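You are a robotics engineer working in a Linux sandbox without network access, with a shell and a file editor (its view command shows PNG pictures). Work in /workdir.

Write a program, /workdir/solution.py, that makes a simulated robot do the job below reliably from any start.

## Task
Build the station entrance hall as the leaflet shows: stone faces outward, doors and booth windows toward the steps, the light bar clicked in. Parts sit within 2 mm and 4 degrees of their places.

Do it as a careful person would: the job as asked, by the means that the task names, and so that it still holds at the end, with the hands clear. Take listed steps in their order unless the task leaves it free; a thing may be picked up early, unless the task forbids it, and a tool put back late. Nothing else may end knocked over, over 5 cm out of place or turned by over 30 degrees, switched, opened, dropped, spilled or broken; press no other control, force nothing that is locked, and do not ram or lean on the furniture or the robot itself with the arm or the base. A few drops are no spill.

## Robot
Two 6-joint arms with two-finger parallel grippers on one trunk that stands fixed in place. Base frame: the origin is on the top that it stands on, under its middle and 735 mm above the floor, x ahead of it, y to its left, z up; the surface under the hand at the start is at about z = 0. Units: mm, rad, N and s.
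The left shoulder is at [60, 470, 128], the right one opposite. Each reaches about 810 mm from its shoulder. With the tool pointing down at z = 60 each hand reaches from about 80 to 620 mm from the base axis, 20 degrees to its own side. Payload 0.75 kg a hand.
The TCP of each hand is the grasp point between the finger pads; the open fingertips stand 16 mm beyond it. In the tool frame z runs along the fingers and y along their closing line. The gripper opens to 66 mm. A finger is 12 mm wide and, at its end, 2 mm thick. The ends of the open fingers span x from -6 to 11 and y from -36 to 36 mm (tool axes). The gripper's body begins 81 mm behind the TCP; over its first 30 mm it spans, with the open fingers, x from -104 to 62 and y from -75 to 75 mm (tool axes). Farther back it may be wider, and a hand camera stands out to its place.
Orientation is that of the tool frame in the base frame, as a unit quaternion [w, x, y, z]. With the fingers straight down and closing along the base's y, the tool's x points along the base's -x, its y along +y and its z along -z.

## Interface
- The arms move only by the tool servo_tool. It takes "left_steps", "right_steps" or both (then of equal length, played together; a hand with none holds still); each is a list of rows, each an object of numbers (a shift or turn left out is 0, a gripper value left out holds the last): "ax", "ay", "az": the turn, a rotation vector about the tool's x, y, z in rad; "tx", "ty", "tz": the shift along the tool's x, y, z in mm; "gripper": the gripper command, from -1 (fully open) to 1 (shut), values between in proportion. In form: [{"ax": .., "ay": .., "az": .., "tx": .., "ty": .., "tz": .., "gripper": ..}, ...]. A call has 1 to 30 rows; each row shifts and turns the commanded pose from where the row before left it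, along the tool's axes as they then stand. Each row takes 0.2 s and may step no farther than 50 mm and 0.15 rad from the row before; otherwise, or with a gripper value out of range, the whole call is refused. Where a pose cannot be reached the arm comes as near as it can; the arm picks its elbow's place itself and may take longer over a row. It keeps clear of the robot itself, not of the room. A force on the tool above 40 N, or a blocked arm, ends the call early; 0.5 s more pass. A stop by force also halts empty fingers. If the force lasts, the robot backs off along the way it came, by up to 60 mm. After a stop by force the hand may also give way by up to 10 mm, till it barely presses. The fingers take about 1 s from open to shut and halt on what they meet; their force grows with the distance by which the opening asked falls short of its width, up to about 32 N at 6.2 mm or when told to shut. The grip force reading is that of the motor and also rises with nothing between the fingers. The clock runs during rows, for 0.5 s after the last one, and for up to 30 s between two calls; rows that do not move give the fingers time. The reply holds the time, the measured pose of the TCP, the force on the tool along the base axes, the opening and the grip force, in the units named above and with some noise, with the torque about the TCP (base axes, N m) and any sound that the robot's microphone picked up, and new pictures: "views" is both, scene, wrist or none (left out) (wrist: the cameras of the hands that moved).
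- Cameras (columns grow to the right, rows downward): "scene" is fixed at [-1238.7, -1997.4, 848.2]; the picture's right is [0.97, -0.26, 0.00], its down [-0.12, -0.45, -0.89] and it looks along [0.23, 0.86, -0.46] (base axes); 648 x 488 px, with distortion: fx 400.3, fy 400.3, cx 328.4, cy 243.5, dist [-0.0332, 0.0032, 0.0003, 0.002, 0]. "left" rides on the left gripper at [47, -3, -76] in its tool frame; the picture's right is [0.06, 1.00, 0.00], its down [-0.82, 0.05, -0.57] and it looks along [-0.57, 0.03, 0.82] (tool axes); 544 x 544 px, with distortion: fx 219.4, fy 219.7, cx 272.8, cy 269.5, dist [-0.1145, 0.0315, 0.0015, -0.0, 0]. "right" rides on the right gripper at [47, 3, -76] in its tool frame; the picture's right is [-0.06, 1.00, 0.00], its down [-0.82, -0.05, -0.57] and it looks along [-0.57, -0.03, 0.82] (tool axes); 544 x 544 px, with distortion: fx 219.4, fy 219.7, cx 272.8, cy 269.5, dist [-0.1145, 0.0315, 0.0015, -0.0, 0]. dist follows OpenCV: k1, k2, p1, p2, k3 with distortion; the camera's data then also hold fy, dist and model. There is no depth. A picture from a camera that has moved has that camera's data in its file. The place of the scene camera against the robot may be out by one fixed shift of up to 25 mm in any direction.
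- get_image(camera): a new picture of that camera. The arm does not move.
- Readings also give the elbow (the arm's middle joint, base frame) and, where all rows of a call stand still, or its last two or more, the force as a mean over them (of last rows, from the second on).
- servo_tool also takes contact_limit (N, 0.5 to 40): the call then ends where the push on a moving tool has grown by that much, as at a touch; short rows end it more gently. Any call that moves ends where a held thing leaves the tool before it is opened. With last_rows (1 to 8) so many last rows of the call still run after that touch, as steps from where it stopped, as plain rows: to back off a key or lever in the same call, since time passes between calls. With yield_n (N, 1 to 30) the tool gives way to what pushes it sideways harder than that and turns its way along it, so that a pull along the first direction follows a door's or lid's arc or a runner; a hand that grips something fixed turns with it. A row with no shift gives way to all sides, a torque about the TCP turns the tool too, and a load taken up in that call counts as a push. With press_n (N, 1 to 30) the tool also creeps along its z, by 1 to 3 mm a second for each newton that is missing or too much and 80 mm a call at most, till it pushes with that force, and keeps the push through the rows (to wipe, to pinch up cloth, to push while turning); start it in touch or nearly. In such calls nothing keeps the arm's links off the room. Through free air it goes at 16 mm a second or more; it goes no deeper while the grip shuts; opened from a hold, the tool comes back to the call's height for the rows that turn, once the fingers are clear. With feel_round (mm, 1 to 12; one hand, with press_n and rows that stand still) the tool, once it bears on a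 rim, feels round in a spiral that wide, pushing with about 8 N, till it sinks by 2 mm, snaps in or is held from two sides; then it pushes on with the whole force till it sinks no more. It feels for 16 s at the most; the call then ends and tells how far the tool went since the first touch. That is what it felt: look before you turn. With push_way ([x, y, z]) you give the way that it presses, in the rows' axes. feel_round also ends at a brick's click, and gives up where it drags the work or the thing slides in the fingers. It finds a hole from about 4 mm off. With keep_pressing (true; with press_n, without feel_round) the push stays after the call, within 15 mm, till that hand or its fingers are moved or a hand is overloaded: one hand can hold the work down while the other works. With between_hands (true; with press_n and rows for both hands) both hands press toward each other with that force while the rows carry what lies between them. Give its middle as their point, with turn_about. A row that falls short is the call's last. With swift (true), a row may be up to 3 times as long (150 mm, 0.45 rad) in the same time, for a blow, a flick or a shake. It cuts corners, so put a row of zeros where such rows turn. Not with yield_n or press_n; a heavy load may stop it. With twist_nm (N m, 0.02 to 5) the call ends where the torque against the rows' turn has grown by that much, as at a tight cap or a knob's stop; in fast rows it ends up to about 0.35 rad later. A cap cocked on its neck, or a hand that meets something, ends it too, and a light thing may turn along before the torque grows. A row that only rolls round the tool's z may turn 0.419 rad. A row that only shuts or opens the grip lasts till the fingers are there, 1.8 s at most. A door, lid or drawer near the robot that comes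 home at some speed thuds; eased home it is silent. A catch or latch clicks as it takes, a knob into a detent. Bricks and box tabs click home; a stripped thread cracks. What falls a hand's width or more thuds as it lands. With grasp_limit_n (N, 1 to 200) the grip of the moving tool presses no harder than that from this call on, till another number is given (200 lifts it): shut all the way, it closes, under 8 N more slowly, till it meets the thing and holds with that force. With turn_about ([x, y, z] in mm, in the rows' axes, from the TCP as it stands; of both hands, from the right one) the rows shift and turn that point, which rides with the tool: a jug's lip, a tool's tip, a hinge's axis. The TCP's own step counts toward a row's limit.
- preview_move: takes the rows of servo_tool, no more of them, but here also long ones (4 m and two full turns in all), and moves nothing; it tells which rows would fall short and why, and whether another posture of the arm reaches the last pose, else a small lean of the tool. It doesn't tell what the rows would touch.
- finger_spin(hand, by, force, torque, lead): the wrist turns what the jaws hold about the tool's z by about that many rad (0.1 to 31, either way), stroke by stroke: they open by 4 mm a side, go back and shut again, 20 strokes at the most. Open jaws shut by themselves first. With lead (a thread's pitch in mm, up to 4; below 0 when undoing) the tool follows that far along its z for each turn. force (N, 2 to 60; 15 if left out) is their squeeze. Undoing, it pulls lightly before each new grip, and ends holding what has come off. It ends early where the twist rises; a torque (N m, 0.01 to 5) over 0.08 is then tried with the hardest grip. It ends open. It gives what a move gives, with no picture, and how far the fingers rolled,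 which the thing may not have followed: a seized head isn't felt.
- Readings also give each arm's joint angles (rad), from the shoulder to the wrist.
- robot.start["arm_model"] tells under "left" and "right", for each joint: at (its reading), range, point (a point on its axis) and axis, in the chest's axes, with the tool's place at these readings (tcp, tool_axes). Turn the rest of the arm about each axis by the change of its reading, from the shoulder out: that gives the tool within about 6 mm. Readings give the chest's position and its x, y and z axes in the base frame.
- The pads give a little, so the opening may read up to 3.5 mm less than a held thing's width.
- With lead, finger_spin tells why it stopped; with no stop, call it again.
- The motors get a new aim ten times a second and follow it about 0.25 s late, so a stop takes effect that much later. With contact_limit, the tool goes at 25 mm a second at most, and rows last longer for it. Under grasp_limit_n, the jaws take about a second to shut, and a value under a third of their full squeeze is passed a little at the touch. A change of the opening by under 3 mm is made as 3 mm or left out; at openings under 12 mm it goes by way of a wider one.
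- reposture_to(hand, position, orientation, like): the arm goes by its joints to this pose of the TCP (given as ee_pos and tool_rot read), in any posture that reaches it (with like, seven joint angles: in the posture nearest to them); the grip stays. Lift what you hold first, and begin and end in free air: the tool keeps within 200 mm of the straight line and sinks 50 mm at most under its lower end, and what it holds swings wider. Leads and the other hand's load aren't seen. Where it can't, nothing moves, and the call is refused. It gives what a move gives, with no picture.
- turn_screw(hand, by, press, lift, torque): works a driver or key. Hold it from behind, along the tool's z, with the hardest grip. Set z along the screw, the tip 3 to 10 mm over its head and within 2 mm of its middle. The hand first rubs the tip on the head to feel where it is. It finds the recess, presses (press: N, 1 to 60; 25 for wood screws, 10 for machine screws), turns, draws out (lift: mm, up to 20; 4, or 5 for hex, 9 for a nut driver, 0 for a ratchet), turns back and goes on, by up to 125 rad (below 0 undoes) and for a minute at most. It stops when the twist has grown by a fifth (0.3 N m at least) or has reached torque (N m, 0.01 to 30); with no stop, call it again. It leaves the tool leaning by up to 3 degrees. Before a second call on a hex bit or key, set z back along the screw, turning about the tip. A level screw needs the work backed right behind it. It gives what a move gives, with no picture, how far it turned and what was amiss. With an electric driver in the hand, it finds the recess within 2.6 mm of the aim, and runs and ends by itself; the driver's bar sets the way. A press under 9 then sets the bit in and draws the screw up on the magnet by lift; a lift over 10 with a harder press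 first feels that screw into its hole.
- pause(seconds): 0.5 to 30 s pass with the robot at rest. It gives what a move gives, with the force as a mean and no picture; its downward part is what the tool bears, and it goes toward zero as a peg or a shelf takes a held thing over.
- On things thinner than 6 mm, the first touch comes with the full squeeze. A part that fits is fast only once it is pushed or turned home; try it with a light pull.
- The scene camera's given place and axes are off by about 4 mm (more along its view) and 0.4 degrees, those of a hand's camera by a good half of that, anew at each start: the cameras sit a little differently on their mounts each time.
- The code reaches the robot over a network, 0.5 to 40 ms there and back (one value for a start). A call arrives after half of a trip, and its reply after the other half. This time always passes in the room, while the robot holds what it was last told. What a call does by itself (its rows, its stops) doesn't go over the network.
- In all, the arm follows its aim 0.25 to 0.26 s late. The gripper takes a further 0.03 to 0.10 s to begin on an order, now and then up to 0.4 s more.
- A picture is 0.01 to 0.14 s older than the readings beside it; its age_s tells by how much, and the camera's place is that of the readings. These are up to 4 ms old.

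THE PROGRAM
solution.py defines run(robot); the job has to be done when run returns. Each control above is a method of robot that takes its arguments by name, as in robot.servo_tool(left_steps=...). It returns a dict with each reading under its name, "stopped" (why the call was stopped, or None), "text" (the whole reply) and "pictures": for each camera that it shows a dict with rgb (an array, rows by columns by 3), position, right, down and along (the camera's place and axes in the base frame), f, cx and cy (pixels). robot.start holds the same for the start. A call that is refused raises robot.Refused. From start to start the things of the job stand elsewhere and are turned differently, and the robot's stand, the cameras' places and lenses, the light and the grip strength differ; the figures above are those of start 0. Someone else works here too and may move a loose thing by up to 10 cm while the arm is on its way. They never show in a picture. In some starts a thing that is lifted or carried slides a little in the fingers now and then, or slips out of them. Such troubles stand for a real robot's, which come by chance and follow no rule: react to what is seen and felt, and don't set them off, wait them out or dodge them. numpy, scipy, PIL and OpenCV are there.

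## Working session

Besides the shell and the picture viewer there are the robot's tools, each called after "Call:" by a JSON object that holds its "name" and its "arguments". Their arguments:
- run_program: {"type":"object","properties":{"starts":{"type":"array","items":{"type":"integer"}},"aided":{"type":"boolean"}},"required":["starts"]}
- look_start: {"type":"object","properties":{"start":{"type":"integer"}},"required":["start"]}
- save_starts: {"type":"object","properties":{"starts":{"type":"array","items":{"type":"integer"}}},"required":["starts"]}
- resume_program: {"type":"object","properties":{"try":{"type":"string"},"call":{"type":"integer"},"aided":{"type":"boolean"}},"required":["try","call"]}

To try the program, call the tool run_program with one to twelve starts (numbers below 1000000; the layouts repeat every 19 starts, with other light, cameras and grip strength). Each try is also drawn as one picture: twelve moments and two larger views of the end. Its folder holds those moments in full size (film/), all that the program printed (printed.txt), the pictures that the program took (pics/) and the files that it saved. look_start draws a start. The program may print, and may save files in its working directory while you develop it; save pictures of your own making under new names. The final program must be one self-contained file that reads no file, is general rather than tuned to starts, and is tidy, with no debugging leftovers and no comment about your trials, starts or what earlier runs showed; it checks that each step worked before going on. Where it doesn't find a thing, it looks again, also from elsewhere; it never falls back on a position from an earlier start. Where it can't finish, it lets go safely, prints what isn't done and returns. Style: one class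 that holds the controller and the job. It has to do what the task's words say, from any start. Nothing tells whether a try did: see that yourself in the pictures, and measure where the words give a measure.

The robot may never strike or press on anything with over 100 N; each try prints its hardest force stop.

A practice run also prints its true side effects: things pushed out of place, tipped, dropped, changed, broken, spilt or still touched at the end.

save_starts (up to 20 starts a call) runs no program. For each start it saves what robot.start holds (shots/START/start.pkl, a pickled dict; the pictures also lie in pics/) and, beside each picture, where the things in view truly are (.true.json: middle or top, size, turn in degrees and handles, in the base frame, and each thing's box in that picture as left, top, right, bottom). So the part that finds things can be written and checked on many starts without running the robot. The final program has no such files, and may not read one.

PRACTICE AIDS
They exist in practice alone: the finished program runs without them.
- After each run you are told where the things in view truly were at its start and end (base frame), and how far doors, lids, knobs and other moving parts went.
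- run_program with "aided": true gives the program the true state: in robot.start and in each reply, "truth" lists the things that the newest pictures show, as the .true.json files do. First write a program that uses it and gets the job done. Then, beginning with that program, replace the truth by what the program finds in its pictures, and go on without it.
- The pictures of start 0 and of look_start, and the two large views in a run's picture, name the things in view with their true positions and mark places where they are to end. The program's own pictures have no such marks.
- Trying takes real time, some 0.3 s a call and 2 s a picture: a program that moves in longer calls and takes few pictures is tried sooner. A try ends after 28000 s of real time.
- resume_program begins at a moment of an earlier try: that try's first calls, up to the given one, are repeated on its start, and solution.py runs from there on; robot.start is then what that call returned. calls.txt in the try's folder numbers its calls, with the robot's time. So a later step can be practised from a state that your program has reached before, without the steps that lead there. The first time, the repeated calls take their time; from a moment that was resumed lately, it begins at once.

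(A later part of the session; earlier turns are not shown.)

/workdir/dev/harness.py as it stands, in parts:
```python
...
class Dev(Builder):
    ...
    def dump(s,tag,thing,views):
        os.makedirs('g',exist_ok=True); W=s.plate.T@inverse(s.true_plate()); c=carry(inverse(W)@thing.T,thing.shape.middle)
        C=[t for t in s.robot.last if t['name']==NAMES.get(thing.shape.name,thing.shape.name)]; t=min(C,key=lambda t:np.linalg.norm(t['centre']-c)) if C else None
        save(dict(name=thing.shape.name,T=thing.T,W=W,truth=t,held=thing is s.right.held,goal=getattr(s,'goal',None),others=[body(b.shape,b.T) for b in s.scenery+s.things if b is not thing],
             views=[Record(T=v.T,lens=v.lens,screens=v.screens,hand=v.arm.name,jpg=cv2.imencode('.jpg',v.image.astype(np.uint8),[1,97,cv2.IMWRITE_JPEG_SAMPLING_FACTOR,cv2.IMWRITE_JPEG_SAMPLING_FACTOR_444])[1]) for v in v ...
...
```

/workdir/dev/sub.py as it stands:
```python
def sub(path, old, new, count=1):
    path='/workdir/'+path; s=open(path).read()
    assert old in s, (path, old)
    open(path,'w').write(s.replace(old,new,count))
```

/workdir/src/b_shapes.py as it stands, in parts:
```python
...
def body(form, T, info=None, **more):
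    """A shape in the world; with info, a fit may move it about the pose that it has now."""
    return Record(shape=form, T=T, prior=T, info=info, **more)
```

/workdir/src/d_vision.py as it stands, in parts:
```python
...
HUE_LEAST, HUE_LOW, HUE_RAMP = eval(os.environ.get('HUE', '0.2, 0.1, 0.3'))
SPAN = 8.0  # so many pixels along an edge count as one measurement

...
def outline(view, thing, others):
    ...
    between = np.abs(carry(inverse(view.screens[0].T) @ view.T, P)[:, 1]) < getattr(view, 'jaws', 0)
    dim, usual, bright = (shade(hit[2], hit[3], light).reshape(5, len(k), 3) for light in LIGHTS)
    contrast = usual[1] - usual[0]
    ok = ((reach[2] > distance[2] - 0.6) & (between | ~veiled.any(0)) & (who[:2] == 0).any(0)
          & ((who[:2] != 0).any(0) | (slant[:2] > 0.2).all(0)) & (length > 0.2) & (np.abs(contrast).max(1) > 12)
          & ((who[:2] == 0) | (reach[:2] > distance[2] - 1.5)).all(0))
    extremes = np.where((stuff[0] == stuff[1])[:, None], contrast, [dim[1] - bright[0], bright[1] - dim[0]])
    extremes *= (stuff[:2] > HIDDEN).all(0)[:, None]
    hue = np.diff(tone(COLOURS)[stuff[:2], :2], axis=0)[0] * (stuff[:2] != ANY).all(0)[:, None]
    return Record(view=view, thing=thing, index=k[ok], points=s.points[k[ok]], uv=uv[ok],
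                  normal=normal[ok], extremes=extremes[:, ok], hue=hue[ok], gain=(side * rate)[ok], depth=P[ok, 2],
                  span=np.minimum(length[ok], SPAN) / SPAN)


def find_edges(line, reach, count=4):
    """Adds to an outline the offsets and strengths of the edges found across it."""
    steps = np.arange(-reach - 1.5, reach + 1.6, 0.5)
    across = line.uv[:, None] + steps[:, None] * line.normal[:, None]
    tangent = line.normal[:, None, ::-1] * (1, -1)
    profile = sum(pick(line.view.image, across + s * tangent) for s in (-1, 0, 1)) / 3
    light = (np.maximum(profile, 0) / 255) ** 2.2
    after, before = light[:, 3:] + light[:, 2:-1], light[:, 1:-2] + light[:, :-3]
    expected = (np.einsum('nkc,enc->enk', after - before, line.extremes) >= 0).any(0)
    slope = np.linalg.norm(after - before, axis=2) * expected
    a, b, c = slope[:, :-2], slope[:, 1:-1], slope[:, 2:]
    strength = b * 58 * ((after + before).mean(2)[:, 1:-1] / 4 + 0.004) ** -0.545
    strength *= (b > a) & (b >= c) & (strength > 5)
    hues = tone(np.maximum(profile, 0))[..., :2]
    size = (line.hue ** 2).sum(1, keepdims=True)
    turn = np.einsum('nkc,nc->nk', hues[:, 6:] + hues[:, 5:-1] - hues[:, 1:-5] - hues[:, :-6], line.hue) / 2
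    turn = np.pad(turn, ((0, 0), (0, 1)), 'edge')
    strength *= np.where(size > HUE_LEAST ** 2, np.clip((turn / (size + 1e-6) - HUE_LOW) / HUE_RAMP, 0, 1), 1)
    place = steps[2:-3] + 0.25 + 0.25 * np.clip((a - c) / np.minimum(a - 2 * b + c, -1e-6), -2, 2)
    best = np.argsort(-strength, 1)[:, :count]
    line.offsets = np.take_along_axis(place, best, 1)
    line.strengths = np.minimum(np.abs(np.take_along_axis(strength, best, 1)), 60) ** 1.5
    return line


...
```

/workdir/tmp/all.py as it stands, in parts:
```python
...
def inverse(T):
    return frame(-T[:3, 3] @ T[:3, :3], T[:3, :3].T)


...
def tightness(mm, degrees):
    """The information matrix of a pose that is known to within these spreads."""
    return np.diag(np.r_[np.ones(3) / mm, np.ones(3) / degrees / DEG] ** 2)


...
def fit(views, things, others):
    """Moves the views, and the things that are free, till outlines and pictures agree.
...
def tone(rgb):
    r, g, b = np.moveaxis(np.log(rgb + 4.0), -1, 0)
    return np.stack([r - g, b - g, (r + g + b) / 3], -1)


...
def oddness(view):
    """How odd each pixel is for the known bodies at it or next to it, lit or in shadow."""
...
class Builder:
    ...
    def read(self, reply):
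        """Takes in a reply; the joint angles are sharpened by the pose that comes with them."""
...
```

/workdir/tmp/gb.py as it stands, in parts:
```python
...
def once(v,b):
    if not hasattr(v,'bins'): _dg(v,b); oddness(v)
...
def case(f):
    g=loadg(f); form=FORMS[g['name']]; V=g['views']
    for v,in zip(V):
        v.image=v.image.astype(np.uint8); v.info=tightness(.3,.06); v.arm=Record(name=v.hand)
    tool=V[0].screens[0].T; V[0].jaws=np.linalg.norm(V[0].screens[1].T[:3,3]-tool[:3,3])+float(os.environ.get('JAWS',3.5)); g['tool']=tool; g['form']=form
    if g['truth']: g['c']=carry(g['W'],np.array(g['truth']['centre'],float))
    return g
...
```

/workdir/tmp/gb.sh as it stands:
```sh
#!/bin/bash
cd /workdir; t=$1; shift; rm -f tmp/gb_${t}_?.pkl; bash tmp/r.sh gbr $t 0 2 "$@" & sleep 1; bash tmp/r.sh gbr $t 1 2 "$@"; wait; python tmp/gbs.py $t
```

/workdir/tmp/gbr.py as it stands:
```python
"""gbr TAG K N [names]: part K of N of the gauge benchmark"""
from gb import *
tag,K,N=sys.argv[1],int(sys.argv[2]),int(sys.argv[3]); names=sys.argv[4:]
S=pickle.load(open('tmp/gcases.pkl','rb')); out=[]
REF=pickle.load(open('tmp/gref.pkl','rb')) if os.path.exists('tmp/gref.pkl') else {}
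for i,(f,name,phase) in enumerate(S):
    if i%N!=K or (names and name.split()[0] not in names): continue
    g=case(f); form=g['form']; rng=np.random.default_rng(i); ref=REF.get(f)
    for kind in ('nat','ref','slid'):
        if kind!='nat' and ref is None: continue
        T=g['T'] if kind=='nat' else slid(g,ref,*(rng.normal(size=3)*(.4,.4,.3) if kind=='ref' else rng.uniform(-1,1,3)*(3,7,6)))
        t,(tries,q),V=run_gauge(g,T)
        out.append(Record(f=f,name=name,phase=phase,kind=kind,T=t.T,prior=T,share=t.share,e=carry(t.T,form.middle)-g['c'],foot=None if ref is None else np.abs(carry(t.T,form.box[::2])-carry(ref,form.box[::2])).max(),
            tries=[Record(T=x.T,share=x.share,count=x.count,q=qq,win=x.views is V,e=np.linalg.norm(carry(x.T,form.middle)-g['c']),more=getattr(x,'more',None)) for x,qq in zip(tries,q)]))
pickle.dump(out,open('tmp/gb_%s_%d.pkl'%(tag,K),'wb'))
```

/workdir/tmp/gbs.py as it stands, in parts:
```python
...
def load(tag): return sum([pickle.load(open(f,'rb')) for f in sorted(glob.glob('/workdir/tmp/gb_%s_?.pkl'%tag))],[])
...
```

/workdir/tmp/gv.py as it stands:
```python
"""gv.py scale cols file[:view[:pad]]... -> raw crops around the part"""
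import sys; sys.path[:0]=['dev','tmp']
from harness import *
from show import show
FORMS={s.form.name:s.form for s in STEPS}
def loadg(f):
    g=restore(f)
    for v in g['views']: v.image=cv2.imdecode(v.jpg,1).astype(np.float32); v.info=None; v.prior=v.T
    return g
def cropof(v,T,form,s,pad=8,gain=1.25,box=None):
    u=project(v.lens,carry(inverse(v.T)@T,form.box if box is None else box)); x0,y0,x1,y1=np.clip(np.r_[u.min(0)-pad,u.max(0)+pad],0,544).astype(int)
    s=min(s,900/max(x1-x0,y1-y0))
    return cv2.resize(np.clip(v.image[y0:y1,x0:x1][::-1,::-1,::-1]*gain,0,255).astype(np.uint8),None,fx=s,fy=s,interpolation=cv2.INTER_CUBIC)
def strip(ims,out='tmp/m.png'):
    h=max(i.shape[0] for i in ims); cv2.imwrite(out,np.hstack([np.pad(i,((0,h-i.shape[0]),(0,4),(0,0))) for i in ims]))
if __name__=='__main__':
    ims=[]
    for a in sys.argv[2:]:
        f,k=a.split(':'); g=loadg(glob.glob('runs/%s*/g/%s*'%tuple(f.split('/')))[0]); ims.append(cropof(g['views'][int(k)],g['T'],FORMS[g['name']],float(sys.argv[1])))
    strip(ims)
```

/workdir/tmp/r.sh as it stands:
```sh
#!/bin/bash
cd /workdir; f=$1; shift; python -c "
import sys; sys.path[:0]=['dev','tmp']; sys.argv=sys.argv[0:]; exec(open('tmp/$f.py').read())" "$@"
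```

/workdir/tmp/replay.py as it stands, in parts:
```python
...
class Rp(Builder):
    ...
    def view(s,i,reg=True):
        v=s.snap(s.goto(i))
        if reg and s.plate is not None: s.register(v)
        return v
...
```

```bash
cd /workdir; python - <<'E'
import sys; sys.path.insert(0,'dev')
from sub import sub
f='src/d_vision.py'
sub(f,"""    hues = tone(np.maximum(profile, 0))[..., :2]
    size = (line.hue ** 2).sum(1, keepdims=True)
    turn = np.einsum('nkc,nc->nk', hues[:, 6:] + hues[:, 5:-1] - hues[:, 1:-5] - hues[:, :-6], line.hue) / 2
    turn = np.pad(turn, ((0, 0), (0, 1)), 'edge')
""","""    hues = np.pad(np.einsum('nkc,nc->nk', tone(np.maximum(profile, 0))[..., :2], line.hue), ((0, 0), (2, 2)), 'edge')
    size, turn = (line.hue ** 2).sum(1, keepdims=True), (hues[:, 9:] + hues[:, 8:-1] - hues[:, 1:-8] - hues[:, :-9]) / 2
""")
E
time bash tmp/gb.sh v1
```

```text
== v1
bench   nat   n  89 med 1.23 >2: 20 >3: 10 | foot med 1.02 >2: 18 >3.5:  9 | best avail >2:  7 | share 0.54 min 0.36 bias [-0.1  0.1 -0.5]
bench   ref   n  89 med 0.80 >2:  3 >3:  2 | foot med 0.51 >2:  4 >3.5:  2 | best avail >2:  0 | share 0.54 min 0.37 bias [-0.1  0.  -0.4]
bench   slid  n  89 med 1.39 >2: 27 >3: 16 | foot med 1.47 >2: 27 >3.5: 14 | best avail >2: 10 | share 0.53 min 0.33 bias [-0.   0.1 -1.1]
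column  nat   n 131 med 0.89 >2: 13 >3:  1 | foot med 0.74 >2: 15 >3.5:  3 | best avail >2:  7 | share 0.51 min 0.36 bias [-0.1  0.2  0.2]
column  ref   n 131 med 0.66 >2:  2 >3:  1 | foot med 0.56 >2:  2 >3.5:  1 | best avail >2:  0 | share 0.51 min 0.37 bias [-0.   0.1  0.1]
column  slid  n 131 med 1.12 >2: 38 >3: 18 | foot med 1.10 >2: 46 >3.5: 27 | best avail >2: 18 | share 0.51 min 0.26 bias [-0.   0.1  0.1]
other   nat   n  44 med 1.03 >2:  5 >3:  1 | foot med 0.44 >2:  3 >3.5:  0 | best avail >2:  4 | share 0.79 min 0.52 bias [0.2 0.4 0.4]
other   ref   n  42 med 0.85 >2:  1 >3:  0 | foot med 0.31 >2:  1 >3.5:  0 | best avail >2:  1 | share 0.78 min 0.55 bias [0.1 0.3 0.3]
other   slid  n  42 med 0.95 >2:  2 >3:  0 | foot med 0.51 >2:  2 >3.5:  1 | best avail >2:  1 | share 0.77 min 0.54 bias [0.2 0.3 0.3]
wall    nat   n  39 med 0.95 >2:  4 >3:  0 | foot med 0.59 >2:  5 >3.5:  0 | best avail >2:  3 | share 0.73 min 0.63 bias [0.1 0.5 0.2]
wall    ref   n  39 med 0.76 >2:  2 >3:  1 | foot med 0.47 >2:  2 >3.5:  1 | best avail >2:  0 | share 0.73 min 0.64 bias [0.  0.4 0.2]
wall    slid  n  39 med 1.09 >2:  6 >3:  1 | foot med 0.84 >2: 11 >3.5:  2 | best avail >2:  0 | share 0.72 min 0.63 bias [0.  0.4 0.1]
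real	4m15.340s
user	8m7.190s
sys	0m4.850s
```

```bash
cd /workdir; cat > tmp/ge.py <<'E'
from gb import *
import collections
S=pickle.load(open('tmp/gcases.pkl','rb')); REF=pickle.load(open('tmp/gref.pkl','rb')); name=sys.argv[1]; G=collections.defaultdict(list); ims=[]; n=0
for f,nm,ph in S:
    if nm!=name or f not in REF: continue
    g=case(f); form=g['form']; b=body(form,REF[f],tightness(.4,.3)); V=[Record(**vars(v)) for v in g['views']]; n+=1
    for l in fit(V,[b],g['others']):
        for i,p,w,m,sp,gn,h in zip(l.index,l.points,l.weight,l.miss,l.span,l.gain,l.hue):
            a=form.along[i]; vert=abs(a[2])>.7*np.linalg.norm(a); r=np.abs(p[:2])
            if name=='column': k=('vert',int(p[2]//6*6) if p[2]<12 or p[2]>92 else int(p[2]//30*30+12)) if vert else ('hor',round(p[2],1),round(float(r.max()) if p[2] in(0,1,8.3,96.8,100) and r.max()>7.1 else float(np.hypot(*r)),0))
            else: k=('vert',round(r[0],1),round(r[1],1)) if vert else ('x',round(p[2],1),round(r[1],1)) if abs(a[0])>abs(a[1]) else ('y',round(p[2],1),round(r[0],1))
            out=np.sign(gn@(inverse(l.view.T)@b.T)[:3,:3]@(form.n1[i]+form.n2[i]))
            G[(l.view.hand,)+k].append((sp,w,m*out/np.linalg.norm(gn),np.linalg.norm(h)>.2))
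for k in sorted(G):
    a=np.array(G[k])
    if a[:,0].sum()/n>.25: print(k,'count %.1f found %.2f out %.2f mm hue %.1f'%(a[:,0].sum()/n,a[:,0]@a[:,1]/a[:,0].sum(),(a[:,0]*a[:,1])@a[:,2]/(a[:,0]@a[:,1]+1e-9),a[:,3].mean()))
E
for n in column bench; do bash tmp/r.sh ge $n | sed 's/np.float64//g' > tmp/o_$n.txt & done; wait; cat tmp/o_column.txt tmp/o_bench.txt; for n in column bench; do HUE=9,0,1 bash tmp/r.sh ge $n | sed 's/np.float64//g' > tmp/o_$n.txt & done; wait; grep -h -v "hue 0.[01]" tmp/o_column.txt tmp/o_bench.txt
```

```text
('left', 'hor', (0.0), 8.0) count 0.4 found 0.58 out 0.07 mm hue 1.0
('left', 'hor', (0.0), 9.0) count 0.4 found 0.58 out 0.05 mm hue 1.0
('left', 'hor', (1.0), 8.0) count 1.8 found 0.61 out 0.19 mm hue 1.0
('left', 'hor', (8.3), 7.0) count 1.1 found 0.19 out 0.01 mm hue 0.0
('left', 'hor', (8.3), 8.0) count 2.5 found 0.51 out 0.17 mm hue 0.4
('left', 'hor', (10.3), 7.0) count 0.9 found 0.42 out -0.33 mm hue 0.4
('left', 'hor', (93.3), 5.0) count 0.7 found 0.46 out 0.08 mm hue 0.0
('left', 'vert', 0) count 0.5 found 0.61 out 0.04 mm hue 1.0
('left', 'vert', 6) count 1.4 found 0.56 out -0.08 mm hue 0.8
('left', 'vert', 12) count 2.2 found 0.64 out -0.18 mm hue 0.9
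('left', 'vert', 42) count 4.1 found 0.75 out -0.02 mm hue 0.8
('left', 'vert', 72) count 2.3 found 0.76 out 0.06 mm hue 0.5
('right', 'hor', (1.0), 8.0) count 1.3 found 0.74 out 0.05 mm hue 1.0
('right', 'hor', (8.3), 8.0) count 5.2 found 0.65 out -0.08 mm hue 0.9
('right', 'hor', (10.3), 6.0) count 0.4 found 0.62 out -0.07 mm hue 0.0
('right', 'hor', (10.3), 7.0) count 0.5 found 0.38 out -0.04 mm hue 0.0
('right', 'hor', (93.3), 5.0) count 0.5 found 0.17 out -0.02 mm hue 0.1
('right', 'hor', (96.8), 7.0) count 2.3 found 0.25 out -0.22 mm hue 0.9
('right', 'hor', (100.0), 2.0) count 1.8 found 0.28 out -0.05 mm hue 0.0
('right', 'hor', (100.0), 7.0) count 16.9 found 0.48 out 0.02 mm hue 0.7
('right', 'hor', (103.0), 2.0) count 1.1 found 0.26 out 0.07 mm hue 0.0
('right', 'hor', (106.0), 1.0) count 1.1 found 0.41 out -0.04 mm hue 0.0
('right', 'vert', 12) count 0.3 found 0.63 out -0.03 mm hue 0.9
('right', 'vert', 42) count 3.3 found 0.69 out 0.02 mm hue 1.0
('right', 'vert', 72) count 3.7 found 0.45 out -0.10 mm hue 1.0
('right', 'vert', 96) count 2.1 found 0.36 out -0.11 mm hue 0.4
('right', 'vert', 102) count 1.1 found 0.18 out 0.25 mm hue 0.0
('left', 'vert', (18.0), (7.0)) count 0.5 found 0.77 out 0.09 mm hue 0.2
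('left', 'x', (0.0), (7.0)) count 0.4 found 0.81 out 0.03 mm hue 0.0
('left', 'x', (5.6), (6.8)) count 0.6 found 0.72 out 0.26 mm hue 1.0
('left', 'x', (5.6), (7.0)) count 0.7 found 0.74 out -0.00 mm hue 1.0
('left', 'x', (10.3), (6.8)) count 0.3 found 0.11 out 0.11 mm hue 0.1
('right', 'vert', (0.6), (6.9)) count 0.9 found 0.28 out 0.02 mm hue 0.5
('right', 'vert', (16.2), (6.9)) count 1.4 found 0.43 out 0.03 mm hue 0.7
('right', 'vert', (17.2), (1.4)) count 0.8 found 0.27 out -0.10 mm hue 1.0
('right', 'vert', (17.4), (6.9)) count 1.3 found 0.59 out 0.07 mm hue 1.0
('right', 'vert', (18.0), (7.0)) count 0.6 found 0.61 out 0.16 mm hue 0.3
('right', 'x', (0.0), (7.0)) count 1.9 found 0.72 out -0.03 mm hue 0.3
('right', 'x', (5.6), (6.8)) count 6.0 found 0.77 out -0.01 mm hue 1.0
('right', 'x', (5.6), (6.9)) count 0.8 found 0.73 out -0.09 mm hue 1.0
('right', 'x', (5.6), (7.0)) count 9.3 found 0.73 out -0.13 mm hue 1.0
('right', 'x', (10.3), (1.4)) count 5.7 found 0.16 out 0.13 mm hue 0.0
('right', 'x', (10.3), (6.8)) count 16.1 found 0.51 out -0.03 mm hue 0.7
('right', 'x', (12.7), (6.9)) count 2.1 found 0.30 out -0.04 mm hue 0.7
('right', 'x', (17.0), (1.4)) count 7.2 found 0.67 out 0.01 mm hue 0.1
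('right', 'y', (5.6), (18.0)) count 0.4 found 0.62 out 0.05 mm hue 0.9
('right', 'y', (12.7), (0.6)) count 0.8 found 0.18 out -0.00 mm hue 0.8
('right', 'y', (12.7), (16.2)) count 0.8 found 0.19 out 0.01 mm hue 0.4
('right', 'y', (12.7), (17.4)) count 4.9 found 0.11 out -0.03 mm hue 1.0
('right', 'y', (17.0), (17.2)) count 1.6 found 0.53 out -0.08 mm hue 1.0
('left', 'hor', (0.0), 8.0) count 0.4 found 0.71 out 0.04 mm hue 1.0
('left', 'hor', (0.0), 9.0) count 0.4 found 0.67 out 0.04 mm hue 1.0
('left', 'hor', (1.0), 8.0) count 1.8 found 0.69 out 0.17 mm hue 1.0
('left', 'hor', (8.3), 8.0) count 2.5 found 0.51 out 0.19 mm hue 0.4
('left', 'hor', (10.3), 7.0) count 0.9 found 0.43 out -0.30 mm hue 0.4
('left', 'vert', 0) count 0.5 found 0.63 out 0.02 mm hue 1.0
('left', 'vert', 6) count 1.4 found 0.57 out -0.06 mm hue 0.8
('left', 'vert', 12) count 2.2 found 0.66 out -0.18 mm hue 0.9
('left', 'vert', 42) count 4.1 found 0.78 out -0.02 mm hue 0.8
('left', 'vert', 72) count 2.3 found 0.81 out 0.06 mm hue 0.5
('right', 'hor', (1.0), 8.0) count 1.3 found 0.77 out 0.05 mm hue 1.0
('right', 'hor', (8.3), 8.0) count 5.2 found 0.67 out -0.09 mm hue 0.9
('right', 'hor', (96.8), 7.0) count 2.3 found 0.47 out -0.25 mm hue 0.9
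('right', 'hor', (100.0), 7.0) count 16.9 found 0.58 out -0.03 mm hue 0.7
('right', 'vert', 12) count 0.3 found 0.66 out -0.03 mm hue 0.9
('right', 'vert', 42) count 3.3 found 0.71 out 0.03 mm hue 1.0
('right', 'vert', 72) count 3.7 found 0.55 out -0.12 mm hue 1.0
('right', 'vert', 96) count 2.1 found 0.38 out -0.15 mm hue 0.4
('left', 'vert', (18.0), (7.0)) count 0.5 found 0.77 out 0.09 mm hue 0.2
('left', 'x', (5.6), (6.8)) count 0.6 found 0.73 out 0.26 mm hue 1.0
('left', 'x', (5.6), (7.0)) count 0.7 found 0.74 out 0.02 mm hue 1.0
('right', 'vert', (0.6), (6.9)) count 0.9 found 0.47 out 0.00 mm hue 0.5
('right', 'vert', (16.2), (6.9)) count 1.4 found 0.62 out 0.05 mm hue 0.7
('right', 'vert', (17.2), (1.4)) count 0.8 found 0.26 out -0.12 mm hue 1.0
('right', 'vert', (17.4), (6.9)) count 1.3 found 0.68 out 0.10 mm hue 1.0
('right', 'vert', (18.0), (7.0)) count 0.6 found 0.64 out 0.16 mm hue 0.3
('right', 'x', (0.0), (7.0)) count 1.9 found 0.74 out -0.04 mm hue 0.3
('right', 'x', (5.6), (6.8)) count 6.0 found 0.78 out -0.01 mm hue 1.0
('right', 'x', (5.6), (6.9)) count 0.8 found 0.79 out -0.04 mm hue 1.0
('right', 'x', (5.6), (7.0)) count 9.3 found 0.76 out -0.10 mm hue 1.0
('right', 'x', (10.3), (6.8)) count 16.1 found 0.52 out -0.01 mm hue 0.7
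('right', 'x', (12.7), (6.9)) count 2.1 found 0.52 out -0.01 mm hue 0.7
('right', 'y', (5.6), (18.0)) count 0.4 found 0.72 out 0.09 mm hue 0.9
('right', 'y', (12.7), (0.6)) count 0.8 found 0.68 out 0.03 mm hue 0.8
('right', 'y', (12.7), (16.2)) count 0.8 found 0.42 out 0.19 mm hue 0.4
('right', 'y', (12.7), (17.4)) count 4.9 found 0.19 out -0.04 mm hue 1.0
('right', 'y', (17.0), (17.2)) count 1.6 found 0.55 out -0.10 mm hue 1.0
```

```bash
cd /workdir; bash tmp/r.sh gw v1 column slid
```

```text
runs/043_start87/g/0739_gauge_column.pkl press [ 0.1  0.6 -6.7] 0.28/42/2.2(5.0) 0.24/39/2.4(5.6) *0.26/47/2.8(6.7)
runs/045_start104/g/0484_gauge_column.pkl press [-0.1  1.  -5.6] *0.42/56/1.5(5.7) 0.44/67/1.5(3.0) 0.44/63/1.8(2.0) 0.44/65/1.8(2.0)
runs/045_start92/g/0626_gauge_column.pkl press [ 0.5 -0.8  5.2] *0.39/77/1.3(5.3) 0.42/73/1.4(3.9) 0.30/77/1.5(8.4)
runs/045_start96/g/0622_gauge_column.pkl hover [ 0.4 -2.3 -4. ] *0.39/55/2.7(4.6) 0.42/57/2.7(0.3) 0.30/53/3.0(6.4)
runs/043_start84/g/0700_gauge_column.pkl press [ 0.1  1.5 -4.3] 0.26/40/1.8(6.9) *0.37/51/2.3(4.6) 0.30/50/2.8(1.0) 0.28/49/2.8(0.9)
runs/041_start67/g/0534_gauge_column.pkl press [-1.1  0.2  3.8] *0.46/57/2.2(4.0) 0.47/54/2.2(3.1) 0.25/47/2.8(9.4) 0.27/46/2.8(9.7)
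```

View /workdir/tmp/m.png

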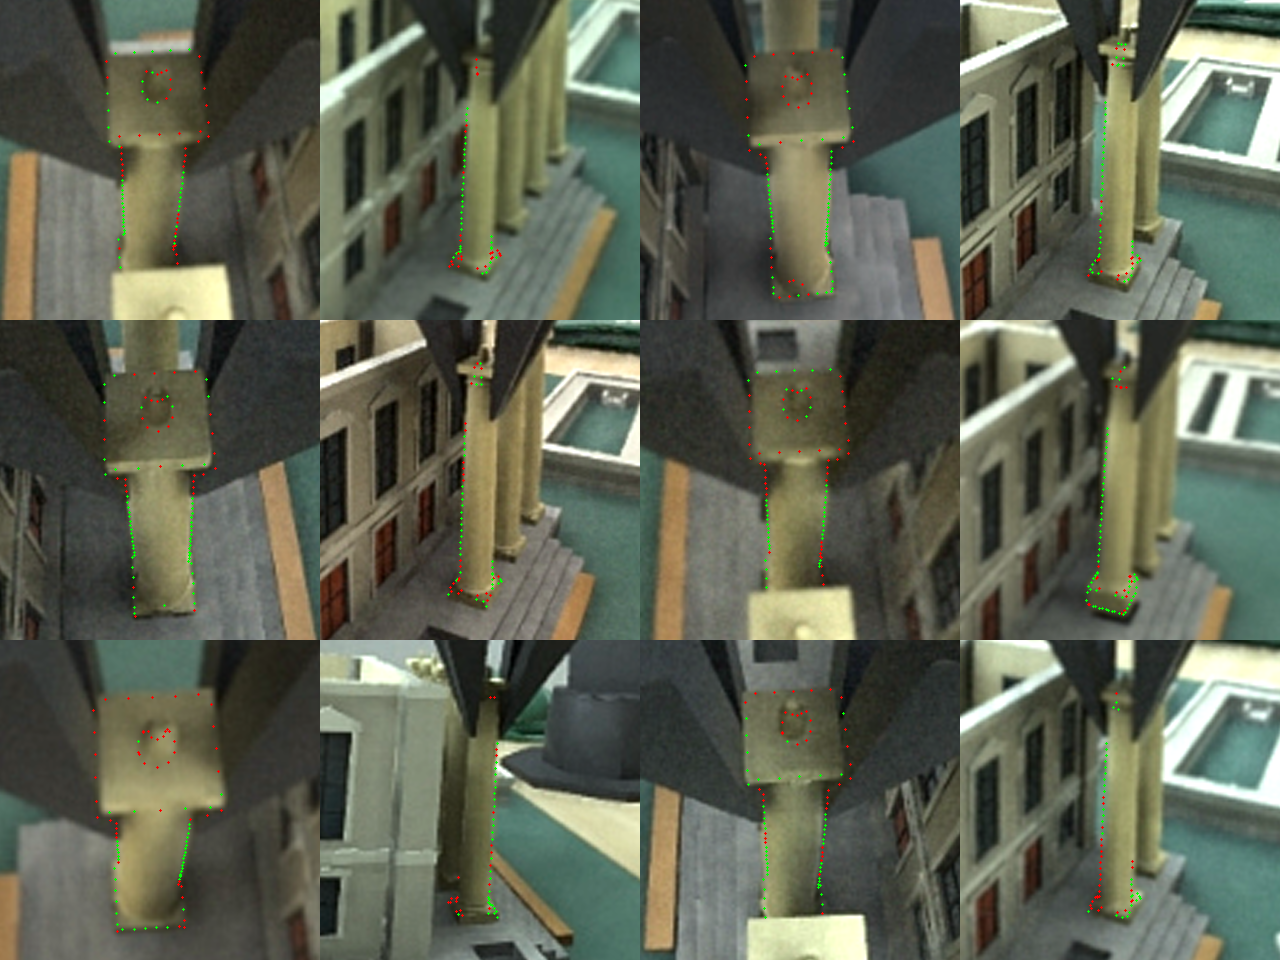

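```bash
cd /workdir; python - <<'E'
import sys; sys.path.insert(0,'dev')
from sub import sub
f='src/d_vision.py'
sub(f,"""    hue = np.diff(""","""    extremes *= ~(between & (stuff[0] == stuff[1]) & FREE)[:, None]
    zoom = np.clip(ZOOM / P[:, 2:], 1, ZMAX)
    normal, rate = normal * zoom, rate / zoom
    hue = np.diff(""")
sub(f,"SPAN = 8.0 ","ZOOM, ZMAX, FREE = eval(os.environ.get('ZOOM', '170, 2.2, True'))\nSPAN = 8.0 ")
s=open('tmp/gbr.py').read()
s=s.replace("    g=case(f);","    g=cached(f);").replace("S=pickle.load(open('tmp/gcases","""def cached(f):
    c='tmp/gc/'+f.replace('/','_'); 
    if os.path.exists(c):
        g=case(f)
        for v,d in zip(g['views'],pickle.load(open(c,'rb'))): vars(v).update(d); v.odd=None; v.reach=v.reach.astype(np.float32); oddness(v)
        return g
    g=case(f)
    for v in g['views']: once(v,g['others'])
    os.makedirs('tmp/gc',exist_ok=True); pickle.dump([dict(reach=v.reach,stuff=v.stuff,level=v.level,bins=v.bins) for v in g['views']],open(c,'wb')); return g
S=pickle.load(open('tmp/gcases""")
open('tmp/gbr.py','w').write(s)
E
df -h /workdir | tail -1; time bash tmp/gb.sh v2 column bench
```

```text
/dev/vda        252G   17G   65G  21% /
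== v2
bench   nat   n  89 med 1.24 >2: 29 >3: 15 | foot med 1.01 >2: 26 >3.5: 14 | best avail >2: 12 | share 0.66 min 0.53 bias [-0.   0.1 -0.2]
bench   ref   n  89 med 0.66 >2:  3 >3:  3 | foot med 0.39 >2:  4 >3.5:  3 | best avail >2:  0 | share 0.66 min 0.53 bias [ 0.1  0.  -0.1]
bench   slid  n  89 med 1.37 >2: 32 >3: 19 | foot med 1.48 >2: 33 >3.5: 16 | best avail >2:  9 | share 0.65 min 0.51 bias [ 0.2  0.  -0.7]
column  nat   n 131 med 0.81 >2:  7 >3:  3 | foot med 0.71 >2: 11 >3.5:  2 | best avail >2:  3 | share 0.66 min 0.51 bias [-0.1  0.1  0.2]
column  ref   n 131 med 0.58 >2:  2 >3:  2 | foot med 0.45 >2:  5 >3.5:  2 | best avail >2:  0 | share 0.67 min 0.52 bias [-0.  0.  0.]
column  slid  n 131 med 0.96 >2: 29 >3: 15 | foot med 1.01 >2: 38 >3.5: 19 | best avail >2: 15 | share 0.66 min 0.47 bias [-0.1 -0.   0. ]
real	2m33.527s
user	4m50.718s
sys	0m3.815s
```

```bash
cd /workdir && wc -l src/*.py && diff -r src tmp/src_c15 | head -200
```

```text
   153 src/a_geometry.py
   142 src/b_shapes.py
   135 src/c_parts.py
    98 src/c_steps.py
   155 src/d_vision.py
   185 src/d_vision2.py
   216 src/e_control.py
   107 src/f_plan.py
   163 src/g_find.py
   136 src/h_survey.py
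   376 src/i_handle.py
   143 src/j_job.py
  2009 total
diff -r src/b_shapes.py tmp/src_c15/b_shapes.py
6c6
<     (0, 0, 0), (56, 60, 58), (70, 100, 90), (183, 176, 144), (165, 150, 112), (166, 175, 172),
---
>     (0, 0, 0), (0, 0, 0), (70, 100, 90), (183, 176, 144), (165, 150, 112), (166, 175, 172),
diff -r src/d_vision.py tmp/src_c15/d_vision.py
5,6d4
< HUE_LEAST, HUE_LOW, HUE_RAMP = eval(os.environ.get('HUE', '0.2, 0.1, 0.3'))
< ZOOM, ZMAX, FREE = eval(os.environ.get('ZOOM', '170, 2.2, True'))
50a49
>     bodies = [thing] + [b for b in others if b is not thing] + view.screens
52,57c51,52
<     hit = cast([thing] + [b for b in others if b is not thing], view.T[:3, 3], rays)
<     veiled = cast(view.screens, view.T[:3, 3], rays)[0] < hit[0]
<     hit[2][veiled & (hit[1] != 0)] = HIDDEN
<     reach, who, stuff, distance, slant, veiled = (
<         a.reshape(5, -1) for a in (*hit[:3], distance, -(rays * hit[3]).sum(1), veiled))
<     between = np.abs(carry(inverse(view.screens[0].T) @ view.T, P)[:, 1]) < getattr(view, 'jaws', 0)
---
>     hit = cast(bodies, view.T[:3, 3], rays)
>     reach, who, stuff, distance, slant = (a.reshape(5, -1) for a in (*hit[:3], distance, -(rays * hit[3]).sum(1)))
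60c55
<     ok = ((reach[2] > distance[2] - 0.6) & (between | ~veiled.any(0)) & (who[:2] == 0).any(0)
---
>     ok = ((reach[2] > distance[2] - 0.6) & (stuff != HIDDEN).all(0) & (who[:2] == 0).any(0)
64,68c59
<     extremes *= (stuff[:2] > HIDDEN).all(0)[:, None]
<     extremes *= ~(between & (stuff[0] == stuff[1]) & FREE)[:, None]
<     zoom = np.clip(ZOOM / P[:, 2:], 1, ZMAX)
<     normal, rate = normal * zoom, rate / zoom
<     hue = np.diff(tone(COLOURS)[stuff[:2], :2], axis=0)[0] * (stuff[:2] != ANY).all(0)[:, None]
---
>     extremes *= (stuff[:2] != ANY).all(0)[:, None]
70c61
<                   normal=normal[ok], extremes=extremes[:, ok], hue=hue[ok], gain=(side * rate)[ok], depth=P[ok, 2],
---
>                   normal=normal[ok], extremes=extremes[:, ok], gain=(side * rate)[ok], depth=P[ok, 2],
87,89d77
<     hues = np.pad(np.einsum('nkc,nc->nk', tone(np.maximum(profile, 0))[..., :2], line.hue), ((0, 0), (2, 2)), 'edge')
<     size, turn = (line.hue ** 2).sum(1, keepdims=True), (hues[:, 9:] + hues[:, 8:-1] - hues[:, 1:-8] - hues[:, :-9]) / 2
<     strength *= np.where(size > HUE_LEAST ** 2, np.clip((turn / (size + 1e-6) - HUE_LOW) / HUE_RAMP, 0, 1), 1)
```

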